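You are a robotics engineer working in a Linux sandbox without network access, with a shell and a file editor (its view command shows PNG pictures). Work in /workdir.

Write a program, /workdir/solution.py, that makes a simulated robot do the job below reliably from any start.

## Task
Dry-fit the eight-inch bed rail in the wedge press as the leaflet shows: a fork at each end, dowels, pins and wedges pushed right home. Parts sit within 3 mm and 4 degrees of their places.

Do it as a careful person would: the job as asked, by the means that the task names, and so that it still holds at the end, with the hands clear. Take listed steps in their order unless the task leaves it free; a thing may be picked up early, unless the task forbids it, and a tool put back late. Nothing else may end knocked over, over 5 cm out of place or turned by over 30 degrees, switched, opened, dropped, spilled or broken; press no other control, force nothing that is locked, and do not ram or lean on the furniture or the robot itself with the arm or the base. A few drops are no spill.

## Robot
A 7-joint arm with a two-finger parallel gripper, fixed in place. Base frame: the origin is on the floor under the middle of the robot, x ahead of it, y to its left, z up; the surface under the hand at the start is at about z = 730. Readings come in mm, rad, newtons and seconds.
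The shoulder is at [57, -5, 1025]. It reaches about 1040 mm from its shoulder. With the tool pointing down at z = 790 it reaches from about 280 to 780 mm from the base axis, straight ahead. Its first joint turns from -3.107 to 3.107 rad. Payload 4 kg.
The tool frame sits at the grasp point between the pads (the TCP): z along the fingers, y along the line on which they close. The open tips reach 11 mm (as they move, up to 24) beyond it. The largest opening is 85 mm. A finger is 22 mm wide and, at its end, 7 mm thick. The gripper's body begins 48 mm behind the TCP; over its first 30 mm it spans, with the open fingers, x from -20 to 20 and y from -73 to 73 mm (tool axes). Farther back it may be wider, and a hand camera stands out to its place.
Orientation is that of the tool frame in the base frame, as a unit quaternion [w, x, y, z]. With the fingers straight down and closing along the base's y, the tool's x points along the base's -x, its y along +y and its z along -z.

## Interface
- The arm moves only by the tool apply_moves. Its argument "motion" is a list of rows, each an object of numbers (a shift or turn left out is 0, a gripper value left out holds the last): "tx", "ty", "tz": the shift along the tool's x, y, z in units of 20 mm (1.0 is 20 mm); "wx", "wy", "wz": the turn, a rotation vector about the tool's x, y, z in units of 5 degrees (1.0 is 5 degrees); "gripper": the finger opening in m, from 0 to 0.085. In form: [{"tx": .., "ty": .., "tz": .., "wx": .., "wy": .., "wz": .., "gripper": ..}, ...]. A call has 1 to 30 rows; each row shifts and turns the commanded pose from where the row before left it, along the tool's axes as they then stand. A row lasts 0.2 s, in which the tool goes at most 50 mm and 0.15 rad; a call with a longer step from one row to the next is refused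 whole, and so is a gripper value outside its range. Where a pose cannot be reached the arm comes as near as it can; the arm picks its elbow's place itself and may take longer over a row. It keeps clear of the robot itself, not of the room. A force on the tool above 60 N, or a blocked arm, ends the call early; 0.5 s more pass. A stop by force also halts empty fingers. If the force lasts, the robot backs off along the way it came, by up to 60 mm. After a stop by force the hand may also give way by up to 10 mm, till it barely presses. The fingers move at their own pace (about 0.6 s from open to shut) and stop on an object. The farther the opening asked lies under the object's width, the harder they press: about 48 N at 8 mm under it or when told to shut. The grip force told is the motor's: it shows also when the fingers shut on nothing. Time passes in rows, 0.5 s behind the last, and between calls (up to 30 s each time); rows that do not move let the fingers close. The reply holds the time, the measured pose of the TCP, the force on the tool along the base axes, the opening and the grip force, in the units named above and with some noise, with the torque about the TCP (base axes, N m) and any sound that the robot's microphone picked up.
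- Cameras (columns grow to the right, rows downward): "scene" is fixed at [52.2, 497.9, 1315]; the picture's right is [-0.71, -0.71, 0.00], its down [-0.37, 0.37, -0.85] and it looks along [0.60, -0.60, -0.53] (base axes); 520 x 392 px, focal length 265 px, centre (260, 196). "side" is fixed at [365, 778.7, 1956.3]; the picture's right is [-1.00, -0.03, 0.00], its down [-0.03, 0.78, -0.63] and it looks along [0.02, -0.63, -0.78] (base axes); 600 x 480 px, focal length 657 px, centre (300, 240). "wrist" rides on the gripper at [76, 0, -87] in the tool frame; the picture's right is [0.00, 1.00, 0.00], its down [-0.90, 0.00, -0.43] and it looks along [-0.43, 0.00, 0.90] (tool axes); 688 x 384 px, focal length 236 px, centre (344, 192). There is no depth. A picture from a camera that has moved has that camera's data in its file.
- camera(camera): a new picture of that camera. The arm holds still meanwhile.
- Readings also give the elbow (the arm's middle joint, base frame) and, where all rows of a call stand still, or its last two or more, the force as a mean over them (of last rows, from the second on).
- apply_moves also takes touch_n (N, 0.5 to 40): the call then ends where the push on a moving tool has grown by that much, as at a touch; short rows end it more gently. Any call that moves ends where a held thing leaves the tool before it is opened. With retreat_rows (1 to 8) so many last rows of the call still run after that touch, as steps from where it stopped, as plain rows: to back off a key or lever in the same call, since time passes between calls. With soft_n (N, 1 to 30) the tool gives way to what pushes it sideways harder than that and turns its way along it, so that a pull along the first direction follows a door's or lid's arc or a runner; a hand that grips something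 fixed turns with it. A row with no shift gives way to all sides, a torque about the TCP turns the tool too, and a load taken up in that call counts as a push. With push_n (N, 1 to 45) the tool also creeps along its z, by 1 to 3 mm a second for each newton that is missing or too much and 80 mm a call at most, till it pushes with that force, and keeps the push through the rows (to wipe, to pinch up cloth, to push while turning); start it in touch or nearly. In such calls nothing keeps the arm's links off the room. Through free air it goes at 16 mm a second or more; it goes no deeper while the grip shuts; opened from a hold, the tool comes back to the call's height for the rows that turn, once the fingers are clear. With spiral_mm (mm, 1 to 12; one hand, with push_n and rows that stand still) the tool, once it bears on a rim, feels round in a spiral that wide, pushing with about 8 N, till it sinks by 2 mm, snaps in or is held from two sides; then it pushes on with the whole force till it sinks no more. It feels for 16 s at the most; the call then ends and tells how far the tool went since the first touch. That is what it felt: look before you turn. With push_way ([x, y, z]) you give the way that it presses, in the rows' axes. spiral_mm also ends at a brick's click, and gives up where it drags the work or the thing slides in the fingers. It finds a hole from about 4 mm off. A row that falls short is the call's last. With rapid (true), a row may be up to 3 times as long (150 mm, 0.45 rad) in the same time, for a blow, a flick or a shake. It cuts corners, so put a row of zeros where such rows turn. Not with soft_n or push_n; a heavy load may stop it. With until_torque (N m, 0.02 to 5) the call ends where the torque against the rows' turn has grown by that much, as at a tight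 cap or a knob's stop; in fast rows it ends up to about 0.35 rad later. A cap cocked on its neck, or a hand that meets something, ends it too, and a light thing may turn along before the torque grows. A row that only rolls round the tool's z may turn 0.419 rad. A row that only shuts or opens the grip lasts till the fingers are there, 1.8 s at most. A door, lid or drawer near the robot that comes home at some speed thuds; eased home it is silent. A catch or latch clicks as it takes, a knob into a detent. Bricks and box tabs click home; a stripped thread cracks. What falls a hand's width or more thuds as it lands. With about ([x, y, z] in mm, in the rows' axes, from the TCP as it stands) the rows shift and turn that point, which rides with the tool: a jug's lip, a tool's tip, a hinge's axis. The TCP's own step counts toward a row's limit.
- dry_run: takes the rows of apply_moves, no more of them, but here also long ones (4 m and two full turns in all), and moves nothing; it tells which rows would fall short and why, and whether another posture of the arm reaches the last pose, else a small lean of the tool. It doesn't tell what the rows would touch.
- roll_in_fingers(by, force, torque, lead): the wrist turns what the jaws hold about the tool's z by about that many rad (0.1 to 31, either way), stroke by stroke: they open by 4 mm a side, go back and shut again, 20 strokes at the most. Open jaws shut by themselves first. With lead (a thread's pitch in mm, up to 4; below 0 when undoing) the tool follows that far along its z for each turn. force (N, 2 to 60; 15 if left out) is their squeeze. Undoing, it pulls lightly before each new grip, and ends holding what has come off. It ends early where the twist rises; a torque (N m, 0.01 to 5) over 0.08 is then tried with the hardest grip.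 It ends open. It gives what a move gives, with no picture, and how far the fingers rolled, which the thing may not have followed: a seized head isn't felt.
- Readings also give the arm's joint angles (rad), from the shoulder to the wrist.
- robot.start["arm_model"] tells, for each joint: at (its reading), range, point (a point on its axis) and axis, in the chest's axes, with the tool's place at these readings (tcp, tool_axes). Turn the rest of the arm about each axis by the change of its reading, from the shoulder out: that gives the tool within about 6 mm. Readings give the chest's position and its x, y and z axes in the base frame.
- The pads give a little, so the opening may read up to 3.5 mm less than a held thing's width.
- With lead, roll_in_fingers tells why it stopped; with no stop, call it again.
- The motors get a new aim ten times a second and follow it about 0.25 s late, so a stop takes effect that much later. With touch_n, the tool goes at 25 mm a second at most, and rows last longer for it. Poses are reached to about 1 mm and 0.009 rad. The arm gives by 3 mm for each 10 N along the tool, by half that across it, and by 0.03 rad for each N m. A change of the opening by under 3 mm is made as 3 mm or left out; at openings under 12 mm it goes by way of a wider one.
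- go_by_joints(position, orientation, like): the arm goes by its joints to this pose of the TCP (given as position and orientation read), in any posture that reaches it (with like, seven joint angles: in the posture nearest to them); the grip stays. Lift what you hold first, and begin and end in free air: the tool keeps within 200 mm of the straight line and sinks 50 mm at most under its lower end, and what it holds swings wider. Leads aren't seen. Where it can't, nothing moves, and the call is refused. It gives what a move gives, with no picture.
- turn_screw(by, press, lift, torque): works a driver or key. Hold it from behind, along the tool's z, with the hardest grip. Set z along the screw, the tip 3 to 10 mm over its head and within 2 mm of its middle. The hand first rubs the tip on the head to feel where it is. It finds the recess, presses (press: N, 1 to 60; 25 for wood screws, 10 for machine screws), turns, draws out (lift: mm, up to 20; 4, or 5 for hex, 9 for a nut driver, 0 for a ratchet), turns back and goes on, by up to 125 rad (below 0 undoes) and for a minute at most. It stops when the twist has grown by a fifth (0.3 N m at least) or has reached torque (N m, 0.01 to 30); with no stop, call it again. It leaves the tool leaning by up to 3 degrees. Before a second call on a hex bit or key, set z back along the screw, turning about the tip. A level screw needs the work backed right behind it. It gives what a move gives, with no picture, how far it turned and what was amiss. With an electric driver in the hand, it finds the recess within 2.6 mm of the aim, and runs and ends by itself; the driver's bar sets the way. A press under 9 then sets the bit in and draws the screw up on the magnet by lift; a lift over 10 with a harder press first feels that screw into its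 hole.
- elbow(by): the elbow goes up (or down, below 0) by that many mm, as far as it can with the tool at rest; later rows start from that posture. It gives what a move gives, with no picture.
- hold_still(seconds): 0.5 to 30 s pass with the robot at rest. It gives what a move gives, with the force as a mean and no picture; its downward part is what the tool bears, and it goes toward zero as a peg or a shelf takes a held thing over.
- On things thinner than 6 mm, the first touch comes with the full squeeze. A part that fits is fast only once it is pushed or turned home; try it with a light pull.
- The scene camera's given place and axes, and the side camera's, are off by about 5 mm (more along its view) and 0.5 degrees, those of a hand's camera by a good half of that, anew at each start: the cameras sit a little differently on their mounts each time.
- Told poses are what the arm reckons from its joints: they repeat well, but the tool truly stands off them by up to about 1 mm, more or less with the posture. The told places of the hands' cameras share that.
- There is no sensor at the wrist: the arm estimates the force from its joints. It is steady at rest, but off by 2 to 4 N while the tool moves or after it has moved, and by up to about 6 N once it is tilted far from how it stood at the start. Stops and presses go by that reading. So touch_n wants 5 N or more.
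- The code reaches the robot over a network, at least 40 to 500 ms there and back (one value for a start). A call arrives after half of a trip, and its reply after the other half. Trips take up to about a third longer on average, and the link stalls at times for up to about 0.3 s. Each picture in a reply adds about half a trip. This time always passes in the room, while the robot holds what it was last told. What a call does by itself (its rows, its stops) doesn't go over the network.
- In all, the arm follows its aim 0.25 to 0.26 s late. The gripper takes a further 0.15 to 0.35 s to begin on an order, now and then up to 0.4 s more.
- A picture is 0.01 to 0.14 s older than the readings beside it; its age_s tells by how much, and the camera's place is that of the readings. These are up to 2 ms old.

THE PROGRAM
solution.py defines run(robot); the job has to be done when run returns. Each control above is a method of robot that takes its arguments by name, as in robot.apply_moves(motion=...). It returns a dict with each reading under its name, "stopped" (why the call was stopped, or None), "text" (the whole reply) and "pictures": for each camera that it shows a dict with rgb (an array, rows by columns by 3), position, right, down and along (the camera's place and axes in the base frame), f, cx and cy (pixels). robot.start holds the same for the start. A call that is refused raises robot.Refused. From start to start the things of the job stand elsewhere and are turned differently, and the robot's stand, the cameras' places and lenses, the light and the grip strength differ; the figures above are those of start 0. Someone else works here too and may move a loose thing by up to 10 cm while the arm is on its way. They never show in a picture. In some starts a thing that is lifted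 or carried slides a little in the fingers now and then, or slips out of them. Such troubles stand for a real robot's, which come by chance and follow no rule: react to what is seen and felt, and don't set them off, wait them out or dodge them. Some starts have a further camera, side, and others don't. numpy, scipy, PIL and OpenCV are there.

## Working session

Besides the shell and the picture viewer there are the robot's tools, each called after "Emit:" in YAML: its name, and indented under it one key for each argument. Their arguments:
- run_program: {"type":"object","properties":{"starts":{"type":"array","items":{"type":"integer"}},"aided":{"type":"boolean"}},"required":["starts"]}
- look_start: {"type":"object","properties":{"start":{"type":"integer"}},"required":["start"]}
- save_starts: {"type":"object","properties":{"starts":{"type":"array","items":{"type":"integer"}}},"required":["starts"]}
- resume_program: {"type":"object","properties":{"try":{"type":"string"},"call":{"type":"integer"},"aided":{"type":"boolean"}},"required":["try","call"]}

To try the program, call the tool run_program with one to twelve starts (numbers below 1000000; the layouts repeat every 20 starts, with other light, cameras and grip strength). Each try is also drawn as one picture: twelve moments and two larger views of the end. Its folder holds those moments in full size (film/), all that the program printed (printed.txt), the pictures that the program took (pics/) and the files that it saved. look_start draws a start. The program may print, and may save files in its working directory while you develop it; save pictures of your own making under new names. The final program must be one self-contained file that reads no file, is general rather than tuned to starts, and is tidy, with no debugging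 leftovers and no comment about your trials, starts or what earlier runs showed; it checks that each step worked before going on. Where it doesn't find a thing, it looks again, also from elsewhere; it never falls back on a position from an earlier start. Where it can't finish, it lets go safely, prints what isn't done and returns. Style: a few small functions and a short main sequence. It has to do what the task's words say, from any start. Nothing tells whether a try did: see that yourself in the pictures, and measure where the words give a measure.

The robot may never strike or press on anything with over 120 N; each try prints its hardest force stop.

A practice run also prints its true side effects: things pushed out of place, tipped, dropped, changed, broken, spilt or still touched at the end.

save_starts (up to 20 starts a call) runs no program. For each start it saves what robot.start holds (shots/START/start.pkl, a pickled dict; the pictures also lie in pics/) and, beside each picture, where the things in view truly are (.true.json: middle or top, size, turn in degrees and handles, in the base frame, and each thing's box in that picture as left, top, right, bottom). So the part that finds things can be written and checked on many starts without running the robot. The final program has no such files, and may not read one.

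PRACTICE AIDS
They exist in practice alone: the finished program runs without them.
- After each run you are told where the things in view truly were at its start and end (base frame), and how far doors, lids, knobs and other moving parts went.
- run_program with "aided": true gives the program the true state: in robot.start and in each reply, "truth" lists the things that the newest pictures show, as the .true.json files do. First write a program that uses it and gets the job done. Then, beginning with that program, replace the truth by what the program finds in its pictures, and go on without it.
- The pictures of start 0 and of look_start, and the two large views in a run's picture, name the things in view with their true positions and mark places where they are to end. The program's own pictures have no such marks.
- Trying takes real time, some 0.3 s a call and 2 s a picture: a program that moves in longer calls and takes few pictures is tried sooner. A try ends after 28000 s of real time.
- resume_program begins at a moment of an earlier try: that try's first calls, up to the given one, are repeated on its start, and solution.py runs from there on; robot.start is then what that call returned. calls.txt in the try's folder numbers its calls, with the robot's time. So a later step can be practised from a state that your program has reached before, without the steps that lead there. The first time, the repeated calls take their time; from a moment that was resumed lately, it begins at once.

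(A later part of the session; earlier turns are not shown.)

Emit:
run_program:
  starts: [10,11,12,13,14,15,16,17,18,19]

```text
start 10: the program ran to its end; ended at 42 s after 22 calls; force stops 0; side effects: none; picture: runs/009_start10/film.png
truly, at the start (base frame, mm): wide cherry board middle [395.0, 246.0, 805.0], turned 0.0 degrees; narrow cherry board middle [395.0, 174.0, 773.0], turned 0.0 degrees; shouldered batten middle [254.0, -129.0, 741.0], turned -89.0 degrees; walnut fork middle [314.0, -547.0, 782.0], turned -75.0 degrees; steel pin middle [395.0, -394.0, 755.0], turned -90.0 degrees; red wedge middle [323.0, -63.0, 740.0], turned -115.0 degrees; walnut fork middle [420.0, -541.0, 782.0], turned -84.0 degrees; steel pin middle [395.0, -447.0, 755.0], turned -90.0 degrees; red wedge middle [323.0, -279.0, 740.0], turned 117.0 degrees; fluted dowel middle [248.0, -396.0, 756.0], turned -90.0 degrees; fluted dowel middle [248.0, -440.0, 756.0], turned -90.0 degrees; fluted dowel middle [248.0, -484.0, 756.0], turned -90.0 degrees; fluted dowel middle [292.0, -396.0, 756.0], turned -90.0 degrees; fluted dowel middle [292.0, -440.0, 756.0], turned -90.0 degrees; fluted dowel middle [292.0, -484.0, 756.0], turned -90.0 degrees
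truly, at the end (base frame, mm): wide cherry board middle [395.0, 246.0, 805.0], turned 0.0 degrees; narrow cherry board middle [395.0, 174.0, 773.0], turned 0.0 degrees; shouldered batten middle [254.0, -129.0, 741.0], turned -89.0 degrees; walnut fork middle [314.0, -547.0, 782.0], turned -75.0 degrees; steel pin middle [395.0, -394.0, 755.0], turned -90.0 degrees; red wedge middle [323.0, -63.0, 740.0], turned -115.0 degrees; walnut fork middle [420.0, -541.0, 782.0], turned -84.0 degrees; steel pin middle [395.0, -447.0, 755.0], turned -90.0 degrees; red wedge middle [323.0, -279.0, 740.0], turned 117.0 degrees; fluted dowel middle [248.0, -396.0, 756.0], turned -90.0 degrees; fluted dowel middle [248.0, -440.0, 756.0], turned -90.0 degrees; fluted dowel middle [248.0, -484.0, 756.0], turned -90.0 degrees; fluted dowel middle [292.0, -396.0, 756.0], turned -90.0 degrees; fluted dowel middle [292.0, -440.0, 756.0], turned -90.0 degrees; fluted dowel middle [292.0, -484.0, 756.0], turned -90.0 degrees
7 True [ 0.8   0.9  -0.9   0.   -0.    0.16] [-0.73, 0.297, -0.182, 1.333, 0.052, 1.515, 2.122]
9 True [-0.19 -0.97 -0.95  0.17  0.06 -0.07] [-0.857, 0.499, 0.218, 1.168, -0.019, 1.332, -0.527]

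start 11: the program ran to its end; ended at 34 s after 22 calls; force stops 0; side effects: none; picture: runs/009_start11/film.png
truly, at the start (base frame, mm): wide cherry board middle [445.0, 346.0, 805.0], turned 0.0 degrees; narrow cherry board middle [624.0, 44.0, 765.0], turned 83.0 degrees; shouldered batten middle [276.0, 28.0, 741.0], turned -89.0 degrees; walnut fork middle [366.0, -439.0, 782.0], turned -84.0 degrees; steel pin middle [445.0, -294.0, 755.0], turned -90.0 degrees; red wedge middle [348.0, 143.0, 740.0], turned 117.0 degrees; walnut fork middle [431.0, -414.0, 782.0], turned -94.0 degrees; steel pin middle [445.0, -347.0, 755.0], turned -90.0 degrees; red wedge middle [358.0, -168.0, 740.0], turned -114.0 degrees; fluted dowel middle [298.0, -296.0, 756.0], turned -90.0 degrees; fluted dowel middle [298.0, -340.0, 756.0], turned -90.0 degrees; fluted dowel middle [298.0, -384.0, 756.0], turned -90.0 degrees; fluted dowel middle [342.0, -296.0, 756.0], turned -90.0 degrees; fluted dowel middle [342.0, -340.0, 756.0], turned -90.0 degrees; fluted dowel middle [342.0, -384.0, 756.0], turned -90.0 degrees
truly, at the end (base frame, mm): wide cherry board middle [445.0, 346.0, 805.0], turned 0.0 degrees; narrow cherry board middle [624.0, 44.0, 765.0], turned 83.0 degrees; shouldered batten middle [276.0, 28.0, 741.0], turned -89.0 degrees; walnut fork middle [366.0, -439.0, 782.0], turned -84.0 degrees; steel pin middle [445.0, -294.0, 755.0], turned -90.0 degrees; red wedge middle [348.0, 143.0, 740.0], turned 117.0 degrees; walnut fork middle [431.0, -414.0, 782.0], turned -94.0 degrees; steel pin middle [445.0, -347.0, 755.0], turned -90.0 degrees; red wedge middle [358.0, -168.0, 740.0], turned -114.0 degrees; fluted dowel middle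 [298.0, -296.0, 756.0], turned -90.0 degrees; fluted dowel middle [298.0, -340.0, 756.0], turned -90.0 degrees; fluted dowel middle [298.0, -384.0, 756.0], turned -90.0 degrees; fluted dowel middle [342.0, -296.0, 756.0], turned -90.0 degrees; fluted dowel middle [342.0, -340.0, 756.0], turned -90.0 degrees; fluted dowel middle [342.0, -384.0, 756.0], turned -90.0 degrees
3 True [-1.12 -0.4   0.32 -0.08  0.19 -0.01] [-0.243, 0.225, -0.586, 1.408, 0.374, 1.634, -1.902]

start 12: the program ran to its end; ended at 33 s after 22 calls; force stops 0; side effects: none; picture: runs/009_start12/film.png
truly, at the start (base frame, mm): wide cherry board middle [701.0, -70.0, 805.0], turned -45.0 degrees; narrow cherry board middle [587.0, -400.0, 765.0], turned -127.0 degrees; shouldered batten middle [331.0, -194.0, 741.0], turned -135.0 degrees; walnut fork middle [138.0, -610.0, 782.0], turned -142.0 degrees; steel pin middle [249.0, -522.0, 755.0], turned -135.0 degrees; red wedge middle [418.0, -246.0, 740.0], turned 54.0 degrees; walnut fork middle [189.0, -656.0, 782.0], turned -133.0 degrees; steel pin middle [211.0, -560.0, 755.0], turned -135.0 degrees; red wedge middle [316.0, -333.0, 740.0], turned 24.0 degrees; fluted dowel middle [143.0, -420.0, 756.0], turned -135.0 degrees; fluted dowel middle [112.0, -451.0, 756.0], turned -135.0 degrees; fluted dowel middle [81.0, -482.0, 756.0], turned -135.0 degrees; fluted dowel middle [174.0, -451.0, 756.0], turned -135.0 degrees; fluted dowel middle [143.0, -482.0, 756.0], turned -135.0 degrees; fluted dowel middle [112.0, -513.0, 756.0], turned -135.0 degrees
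truly, at the end (base frame, mm): wide cherry board middle [701.0, -70.0, 805.0], turned -45.0 degrees; narrow cherry board middle [587.0, -400.0, 765.0], turned -127.0 degrees; shouldered batten middle [331.0, -194.0, 741.0], turned -135.0 degrees; walnut fork middle [138.0, -610.0, 782.0], turned -142.0 degrees; steel pin middle [249.0, -522.0, 755.0], turned -135.0 degrees; red wedge middle [418.0, -246.0, 740.0], turned 54.0 degrees; walnut fork middle [189.0, -656.0, 782.0], turned -133.0 degrees; steel pin middle [211.0, -560.0, 755.0], turned -135.0 degrees; red wedge middle [316.0, -333.0, 740.0], turned 24.0 degrees; fluted dowel middle [143.0, -420.0, 756.0], turned -135.0 degrees; fluted dowel middle [174.0, -451.0, 756.0], turned -135.0 degrees; fluted dowel middle [143.0, -482.0, 756.0], turned -135.0 degrees
4 True [ 0.12  0.2  -1.31 -0.01 -0.04  0.13] [0.346, 0.246, -0.738, 1.401, 0.408, 1.651, -1.937]
7 True [-0.24 -1.07 -0.8  -0.04  0.11 -0.03] [-1.208, 0.6, -0.564, 0.93, 0.307, 1.681, 1.548]
9 True [ 0.82  0.6   0.65 -0.21  0.1  -0.01] [-1.264, 0.539, 0.134, 1.1, 0.08, 1.41, -0.99]

start 13: the program ran to its end; ended at 40 s after 22 calls; force stops 0; side effects: none; picture: runs/009_start13/film.png
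truly, at the start (base frame, mm): wide cherry board middle [445.0, 296.0, 805.0], turned 0.0 degrees; narrow cherry board middle [445.0, 224.0, 773.0], turned 0.0 degrees; shouldered batten middle [304.0, -29.0, 741.0], turned -88.0 degrees; walnut fork middle [433.0, -501.0, 782.0], turned -107.0 degrees; steel pin middle [445.0, -344.0, 755.0], turned -90.0 degrees; red wedge middle [369.0, -131.0, 740.0], turned -74.0 degrees; walnut fork middle [498.0, -449.0, 782.0], turned -14.0 degrees; steel pin middle [445.0, -397.0, 755.0], turned -90.0 degrees; red wedge middle [379.0, -242.0, 740.0], turned 66.0 degrees; fluted dowel middle [298.0, -346.0, 756.0], turned -90.0 degrees; fluted dowel middle [298.0, -390.0, 756.0], turned -90.0 degrees; fluted dowel middle [298.0, -434.0, 756.0], turned -90.0 degrees; fluted dowel middle [342.0, -346.0, 756.0], turned -90.0 degrees; fluted dowel middle [342.0, -390.0, 756.0], turned -90.0 degrees; fluted dowel middle [342.0, -434.0, 756.0], turned -90.0 degrees
truly, at the end (base frame, mm): wide cherry board middle [445.0, 296.0, 805.0], turned 0.0 degrees; narrow cherry board middle [445.0, 224.0, 773.0], turned 0.0 degrees; shouldered batten middle [304.0, -29.0, 741.0], turned -88.0 degrees; walnut fork middle [433.0, -501.0, 782.0], turned -107.0 degrees; steel pin middle [445.0, -344.0, 755.0], turned -90.0 degrees; red wedge middle [369.0, -131.0, 740.0], turned -74.0 degrees; walnut fork middle [498.0, -449.0, 782.0], turned -14.0 degrees; steel pin middle [445.0, -397.0, 755.0], turned -90.0 degrees; red wedge middle [379.0, -242.0, 740.0], turned 66.0 degrees; fluted dowel middle [298.0, -346.0, 756.0], turned -90.0 degrees; fluted dowel middle [298.0, -390.0, 756.0], turned -90.0 degrees; fluted dowel middle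 [342.0, -346.0, 756.0], turned -90.0 degrees; fluted dowel middle [342.0, -390.0, 756.0], turned -90.0 degrees; fluted dowel middle [342.0, -434.0, 756.0], turned -90.0 degrees
7 True [ 1.2   0.1  -1.3  -0.16 -0.16 -0.  ] [-0.578, 0.34, -0.197, 1.274, 0.068, 1.532, 1.958]
8 True [ 1.19  0.2   0.54 -0.04 -0.13  0.24] [-0.058, 0.251, 0.22, 1.454, 0.288, 1.356, -1.356]
10 True [ 0.    1.    0.7   0.11 -0.11 -0.  ] [-0.342, 0.103, -0.168, 1.58, 0.016, 1.463, 0.173]

start 14: the program ran to its end; ended at 37 s after 22 calls; force stops 0; side effects: none; picture: runs/009_start14/film.png
truly, at the start (base frame, mm): wide cherry board middle [395.0, 346.0, 805.0], turned 0.0 degrees; narrow cherry board middle [395.0, 274.0, 773.0], turned 0.0 degrees; shouldered batten middle [255.0, -39.0, 741.0], turned -90.0 degrees; walnut fork middle [355.0, -417.0, 782.0], turned -69.0 degrees; steel pin middle [395.0, -294.0, 755.0], turned -90.0 degrees; red wedge middle [315.0, 76.0, 740.0], turned 80.0 degrees; walnut fork middle [444.0, -406.0, 782.0], turned -78.0 degrees; steel pin middle [395.0, -347.0, 755.0], turned -90.0 degrees; red wedge middle [314.0, -55.0, 740.0], turned 81.0 degrees; fluted dowel middle [248.0, -296.0, 756.0], turned -90.0 degrees; fluted dowel middle [248.0, -340.0, 756.0], turned -90.0 degrees; fluted dowel middle [248.0, -384.0, 756.0], turned -90.0 degrees; fluted dowel middle [292.0, -296.0, 756.0], turned -90.0 degrees; fluted dowel middle [292.0, -340.0, 756.0], turned -90.0 degrees; fluted dowel middle [292.0, -384.0, 756.0], turned -90.0 degrees
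truly, at the end (base frame, mm): wide cherry board middle [395.0, 346.0, 805.0], turned 0.0 degrees; narrow cherry board middle [395.0, 274.0, 773.0], turned 0.0 degrees; shouldered batten middle [255.0, -39.0, 741.0], turned -90.0 degrees; walnut fork middle [355.0, -417.0, 782.0], turned -69.0 degrees; steel pin middle [395.0, -294.0, 755.0], turned -90.0 degrees; red wedge middle [315.0, 76.0, 740.0], turned 80.0 degrees; walnut fork middle [444.0, -406.0, 782.0], turned -78.0 degrees; steel pin middle [395.0, -347.0, 755.0], turned -90.0 degrees; red wedge middle [314.0, -55.0, 740.0], turned 81.0 degrees; fluted dowel middle [248.0, -296.0, 756.0], turned -90.0 degrees; fluted dowel middle [248.0, -340.0, 756.0], turned -90.0 degrees; fluted dowel middle [248.0, -384.0, 756.0], turned -90.0 degrees; fluted dowel middle [292.0, -296.0, 756.0], turned -90.0 degrees; fluted dowel middle [292.0, -340.0, 756.0], turned -90.0 degrees; fluted dowel middle [292.0, -384.0, 756.0], turned -90.0 degrees
9 True [ 0.56  1.2   0.3  -0.24  0.15 -0.02] [-0.623, 0.351, 0.342, 1.414, -0.01, 1.255, -0.63]

start 15: the program ran to its end; ended at 36 s after 22 calls; force stops 0; side effects: none; picture: runs/009_start15/film.png
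truly, at the start (base frame, mm): wide cherry board middle [395.0, 296.0, 805.0], turned 0.0 degrees; narrow cherry board middle [395.0, 224.0, 773.0], turned 0.0 degrees; shouldered batten middle [229.0, -53.0, 741.0], turned -87.0 degrees; walnut fork middle [380.0, -471.0, 782.0], turned -129.0 degrees; steel pin middle [395.0, -344.0, 755.0], turned -90.0 degrees; red wedge middle [317.0, -19.0, 740.0], turned -55.0 degrees; walnut fork middle [451.0, -497.0, 782.0], turned -101.0 degrees; steel pin middle [395.0, -397.0, 755.0], turned -90.0 degrees; red wedge middle [313.0, -209.0, 740.0], turned 100.0 degrees; fluted dowel middle [248.0, -346.0, 756.0], turned -90.0 degrees; fluted dowel middle [248.0, -390.0, 756.0], turned -90.0 degrees; fluted dowel middle [248.0, -434.0, 756.0], turned -90.0 degrees; fluted dowel middle [292.0, -346.0, 756.0], turned -90.0 degrees; fluted dowel middle [292.0, -390.0, 756.0], turned -90.0 degrees; fluted dowel middle [292.0, -434.0, 756.0], turned -90.0 degrees
truly, at the end (base frame, mm): wide cherry board middle [395.0, 296.0, 805.0], turned 0.0 degrees; narrow cherry board middle [395.0, 224.0, 773.0], turned 0.0 degrees; shouldered batten middle [229.0, -53.0, 741.0], turned -87.0 degrees; walnut fork middle [380.0, -471.0, 782.0], turned -129.0 degrees; steel pin middle [395.0, -344.0, 755.0], turned -90.0 degrees; red wedge middle [317.0, -19.0, 740.0], turned -55.0 degrees; walnut fork middle [451.0, -497.0, 782.0], turned -101.0 degrees; steel pin middle [395.0, -397.0, 755.0], turned -90.0 degrees; red wedge middle [313.0, -209.0, 740.0], turned 100.0 degrees; fluted dowel middle [248.0, -346.0, 756.0], turned -90.0 degrees; fluted dowel middle [248.0, -390.0, 756.0], turned -90.0 degrees; fluted dowel middle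 [248.0, -434.0, 756.0], turned -90.0 degrees; fluted dowel middle [292.0, -346.0, 756.0], turned -90.0 degrees; fluted dowel middle [292.0, -390.0, 756.0], turned -90.0 degrees; fluted dowel middle [292.0, -434.0, 756.0], turned -90.0 degrees
2 True [ 1.06 -0.43  0.39 -0.1   0.18 -0.04] [-0.735, 0.194, -0.302, 1.415, 0.311, 1.611, -1.831]
9 True [ 0.32 -0.1  -1.26 -0.03  0.23  0.32] [-1.216, 0.489, -0.504, 1.244, 0.365, 1.346, -0.859]
10 True [-1.02 -0.86 -0.1  -0.23  0.   -0.11] [-1.143, 0.113, -1.028, 1.623, 0.101, 1.461, 0.108]

start 16: the program ran to its end; ended at 51 s after 23 calls; force stops 0; side effects: none; picture: runs/009_start16/film.png
truly, at the start (base frame, mm): wide cherry board middle [445.0, 296.0, 805.0], turned 0.0 degrees; narrow cherry board middle [445.0, 224.0, 773.0], turned 0.0 degrees; shouldered batten middle [285.0, -69.0, 741.0], turned -93.0 degrees; walnut fork middle [423.0, -490.0, 782.0], turned -18.0 degrees; steel pin middle [445.0, -344.0, 755.0], turned -90.0 degrees; red wedge middle [353.0, -4.0, 740.0], turned -85.0 degrees; walnut fork middle [493.0, -449.0, 782.0], turned -67.0 degrees; steel pin middle [445.0, -397.0, 755.0], turned -90.0 degrees; red wedge middle [355.0, -193.0, 740.0], turned -83.0 degrees; fluted dowel middle [298.0, -346.0, 756.0], turned -90.0 degrees; fluted dowel middle [298.0, -390.0, 756.0], turned -90.0 degrees; fluted dowel middle [298.0, -434.0, 756.0], turned -90.0 degrees; fluted dowel middle [342.0, -346.0, 756.0], turned -90.0 degrees; fluted dowel middle [342.0, -390.0, 756.0], turned -90.0 degrees; fluted dowel middle [342.0, -434.0, 756.0], turned -90.0 degrees
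truly, at the end (base frame, mm): wide cherry board middle [445.0, 296.0, 805.0], turned 0.0 degrees; narrow cherry board middle [445.0, 224.0, 773.0], turned 0.0 degrees; shouldered batten middle [285.0, -69.0, 741.0], turned -93.0 degrees; walnut fork middle [423.0, -490.0, 782.0], turned -18.0 degrees; steel pin middle [445.0, -344.0, 755.0], turned -90.0 degrees; red wedge middle [353.0, -4.0, 740.0], turned -85.0 degrees; walnut fork middle [493.0, -449.0, 782.0], turned -67.0 degrees; steel pin middle [445.0, -397.0, 755.0], turned -90.0 degrees; red wedge middle [355.0, -193.0, 740.0], turned -83.0 degrees

start 17: the program ran to its end; ended at 37 s after 22 calls; force stops 0; side effects: none; picture: runs/009_start17/film.png
truly, at the start (base frame, mm): wide cherry board middle [595.0, -247.0, 805.0], turned -45.0 degrees; narrow cherry board middle [544.0, -298.0, 773.0], turned -45.0 degrees; shouldered batten middle [242.0, -391.0, 741.0], turned -131.0 degrees; walnut fork middle [-8.0, -782.0, 782.0], turned -126.0 degrees; steel pin middle [143.0, -699.0, 755.0], turned -135.0 degrees; red wedge middle [372.0, -366.0, 740.0], turned 46.0 degrees; walnut fork middle [97.0, -808.0, 782.0], turned -125.0 degrees; steel pin middle [105.0, -736.0, 755.0], turned -135.0 degrees; red wedge middle [236.0, -494.0, 740.0], turned -138.0 degrees; fluted dowel middle [37.0, -597.0, 756.0], turned -135.0 degrees; fluted dowel middle [6.0, -628.0, 756.0], turned -135.0 degrees; fluted dowel middle [68.0, -628.0, 756.0], turned -135.0 degrees; fluted dowel middle [37.0, -659.0, 756.0], turned -135.0 degrees; fluted dowel middle [6.0, -690.0, 756.0], turned -135.0 degrees
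truly, at the end (base frame, mm): wide cherry board middle [595.0, -247.0, 805.0], turned -45.0 degrees; narrow cherry board middle [544.0, -298.0, 773.0], turned -45.0 degrees; shouldered batten middle [242.0, -391.0, 741.0], turned -131.0 degrees; walnut fork middle [-8.0, -782.0, 782.0], turned -126.0 degrees; steel pin middle [143.0, -699.0, 755.0], turned -135.0 degrees; red wedge middle [372.0, -366.0, 740.0], turned 46.0 degrees; walnut fork middle [97.0, -808.0, 782.0], turned -125.0 degrees; steel pin middle [105.0, -736.0, 755.0], turned -135.0 degrees; red wedge middle [236.0, -494.0, 740.0], turned -138.0 degrees; fluted dowel middle [37.0, -597.0, 756.0], turned -135.0 degrees; fluted dowel middle [6.0, -628.0, 756.0], turned -135.0 degrees; fluted dowel middle [68.0, -628.0, 756.0], turned -135.0 degrees; fluted dowel middle [37.0, -659.0, 756.0], turned -135.0 degrees; fluted dowel middle [6.0, -690.0, 756.0], turned -135.0 degrees
5 True [ 0.75 -1.04 -0.15  0.06  0.09 -0.15] [-0.812, 0.579, -0.318, 0.944, -0.169, 1.559, 1.333]
6 True [ 0.85  0.03  1.2   0.15 -0.06 -0.03] [-0.904, 0.642, -0.18, 0.791, 0.11, 1.717, 1.562]

start 18: the program ran to its end; ended at 37 s after 22 calls; force stops 0; side effects: none; picture: runs/009_start18/film.png
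truly, at the start (base frame, mm): wide cherry board middle [495.0, 296.0, 805.0], turned 0.0 degrees; narrow cherry board middle [604.0, 88.0, 765.0], turned -72.0 degrees; shouldered batten middle [355.0, -47.0, 741.0], turned -91.0 degrees; walnut fork middle [400.0, -501.0, 782.0], turned -77.0 degrees; steel pin middle [495.0, -343.0, 755.0], turned -90.0 degrees; red wedge middle [416.0, 52.0, 740.0], turned 97.0 degrees; walnut fork middle [470.0, -485.0, 782.0], turned -86.0 degrees; steel pin middle [495.0, -397.0, 755.0], turned -90.0 degrees; red wedge middle [410.0, -161.0, 740.0], turned -84.0 degrees; fluted dowel middle [348.0, -346.0, 756.0], turned -90.0 degrees; fluted dowel middle [348.0, -390.0, 756.0], turned -90.0 degrees; fluted dowel middle [348.0, -434.0, 756.0], turned -90.0 degrees; fluted dowel middle [392.0, -346.0, 756.0], turned -90.0 degrees; fluted dowel middle [392.0, -390.0, 756.0], turned -90.0 degrees; fluted dowel middle [392.0, -434.0, 756.0], turned -90.0 degrees
truly, at the end (base frame, mm): wide cherry board middle [495.0, 296.0, 805.0], turned 0.0 degrees; narrow cherry board middle [604.0, 88.0, 765.0], turned -72.0 degrees; shouldered batten middle [355.0, -47.0, 741.0], turned -91.0 degrees; walnut fork middle [400.0, -501.0, 782.0], turned -77.0 degrees; steel pin middle [495.0, -343.0, 755.0], turned -90.0 degrees; red wedge middle [416.0, 52.0, 740.0], turned 97.0 degrees; walnut fork middle [470.0, -485.0, 782.0], turned -86.0 degrees; steel pin middle [495.0, -397.0, 755.0], turned -90.0 degrees; red wedge middle [410.0, -161.0, 740.0], turned -84.0 degrees; fluted dowel middle [348.0, -346.0, 756.0], turned -90.0 degrees; fluted dowel middle [348.0, -390.0, 756.0], turned -90.0 degrees; fluted dowel middle [348.0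, -434.0, 756.0], turned -90.0 degrees; fluted dowel middle [392.0, -346.0, 756.0], turned -90.0 degrees; fluted dowel middle [392.0, -390.0, 756.0], turned -90.0 degrees; fluted dowel middle [392.0, -434.0, 756.0], turned -90.0 degrees
2 True [-1.25 -0.64 -0.23 -0.14  0.28 -0.05] [-1.293, 0.389, -1.213, 1.395, 0.588, 1.749, -2.128]
3 True [-0.84  0.6   0.81  0.18  0.27 -0.14] [-0.642, 0.433, -1.33, 1.405, 0.639, 1.777, -2.18]

start 19: the program ran to its end; ended at 40 s after 22 calls; force stops 0; side effects: none; picture: runs/009_start19/film.png
truly, at the start (base frame, mm): wide cherry board middle [701.0, -70.0, 805.0], turned -45.0 degrees; narrow cherry board middle [650.0, -121.0, 773.0], turned -45.0 degrees; shouldered batten middle [331.0, -217.0, 741.0], turned -134.0 degrees; walnut fork middle [110.0, -619.0, 782.0], turned -142.0 degrees; steel pin middle [249.0, -522.0, 755.0], turned -135.0 degrees; red wedge middle [417.0, -233.0, 740.0], turned -158.0 degrees; walnut fork middle [209.0, -621.0, 782.0], turned -135.0 degrees; steel pin middle [211.0, -560.0, 755.0], turned -135.0 degrees; red wedge middle [282.0, -377.0, 740.0], turned -93.0 degrees; fluted dowel middle [143.0, -420.0, 756.0], turned -135.0 degrees; fluted dowel middle [112.0, -451.0, 756.0], turned -135.0 degrees; fluted dowel middle [81.0, -482.0, 756.0], turned -135.0 degrees; fluted dowel middle [174.0, -451.0, 756.0], turned -135.0 degrees; fluted dowel middle [143.0, -482.0, 756.0], turned -135.0 degrees; fluted dowel middle [112.0, -513.0, 756.0], turned -135.0 degrees
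truly, at the end (base frame, mm): wide cherry board middle [701.0, -70.0, 805.0], turned -45.0 degrees; narrow cherry board middle [650.0, -121.0, 773.0], turned -45.0 degrees; shouldered batten middle [331.0, -217.0, 741.0], turned -134.0 degrees; walnut fork middle [110.0, -619.0, 782.0], turned -142.0 degrees; steel pin middle [249.0, -522.0, 755.0], turned -135.0 degrees; red wedge middle [417.0, -233.0, 740.0], turned -158.0 degrees; walnut fork middle [209.0, -621.0, 782.0], turned -135.0 degrees; steel pin middle [211.0, -560.0, 755.0], turned -135.0 degrees; red wedge middle [282.0, -377.0, 740.0], turned -93.0 degrees; fluted dowel middle [143.0, -420.0, 756.0], turned -135.0 degrees; fluted dowel middle [112.0, -451.0, 756.0], turned -135.0 degrees; fluted dowel middle [81.0, -482.0, 756.0], turned -135.0 degrees; fluted dowel middle [174.0, -451.0, 756.0], turned -135.0 degrees; fluted dowel middle [143.0, -482.0, 756.0], turned -135.0 degrees; fluted dowel middle [112.0, -513.0, 756.0], turned -135.0 degrees
4 True [ 1.83 -0.33  0.08  0.19 -0.13  0.16] [0.782, 0.18, -0.145, 1.422, 0.279, 1.595, -1.799]
5 True [ 1.57 -2.29 -0.39 -0.18 -0.37  0.11] [-0.545, 0.503, -0.471, 1.096, -0.052, 1.381, 0.935]
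6 True [-0.45  1.33  0.8  -0.04  0.11 -0.03] [-0.606, 0.634, -0.328, 0.824, 0.192, 1.707, 1.15]
7 True [-0.24  0.06  1.2   0.02  0.26 -0.03] [-1.11, 0.571, -0.33, 0.937, 0.173, 1.658, 1.63]
9 True [ 0.54 -0.6   1.01 -0.34 -0.09 -0.38] [-1.141, 0.555, 0.37, 1.098, -0.052, 1.415, -0.895]
```

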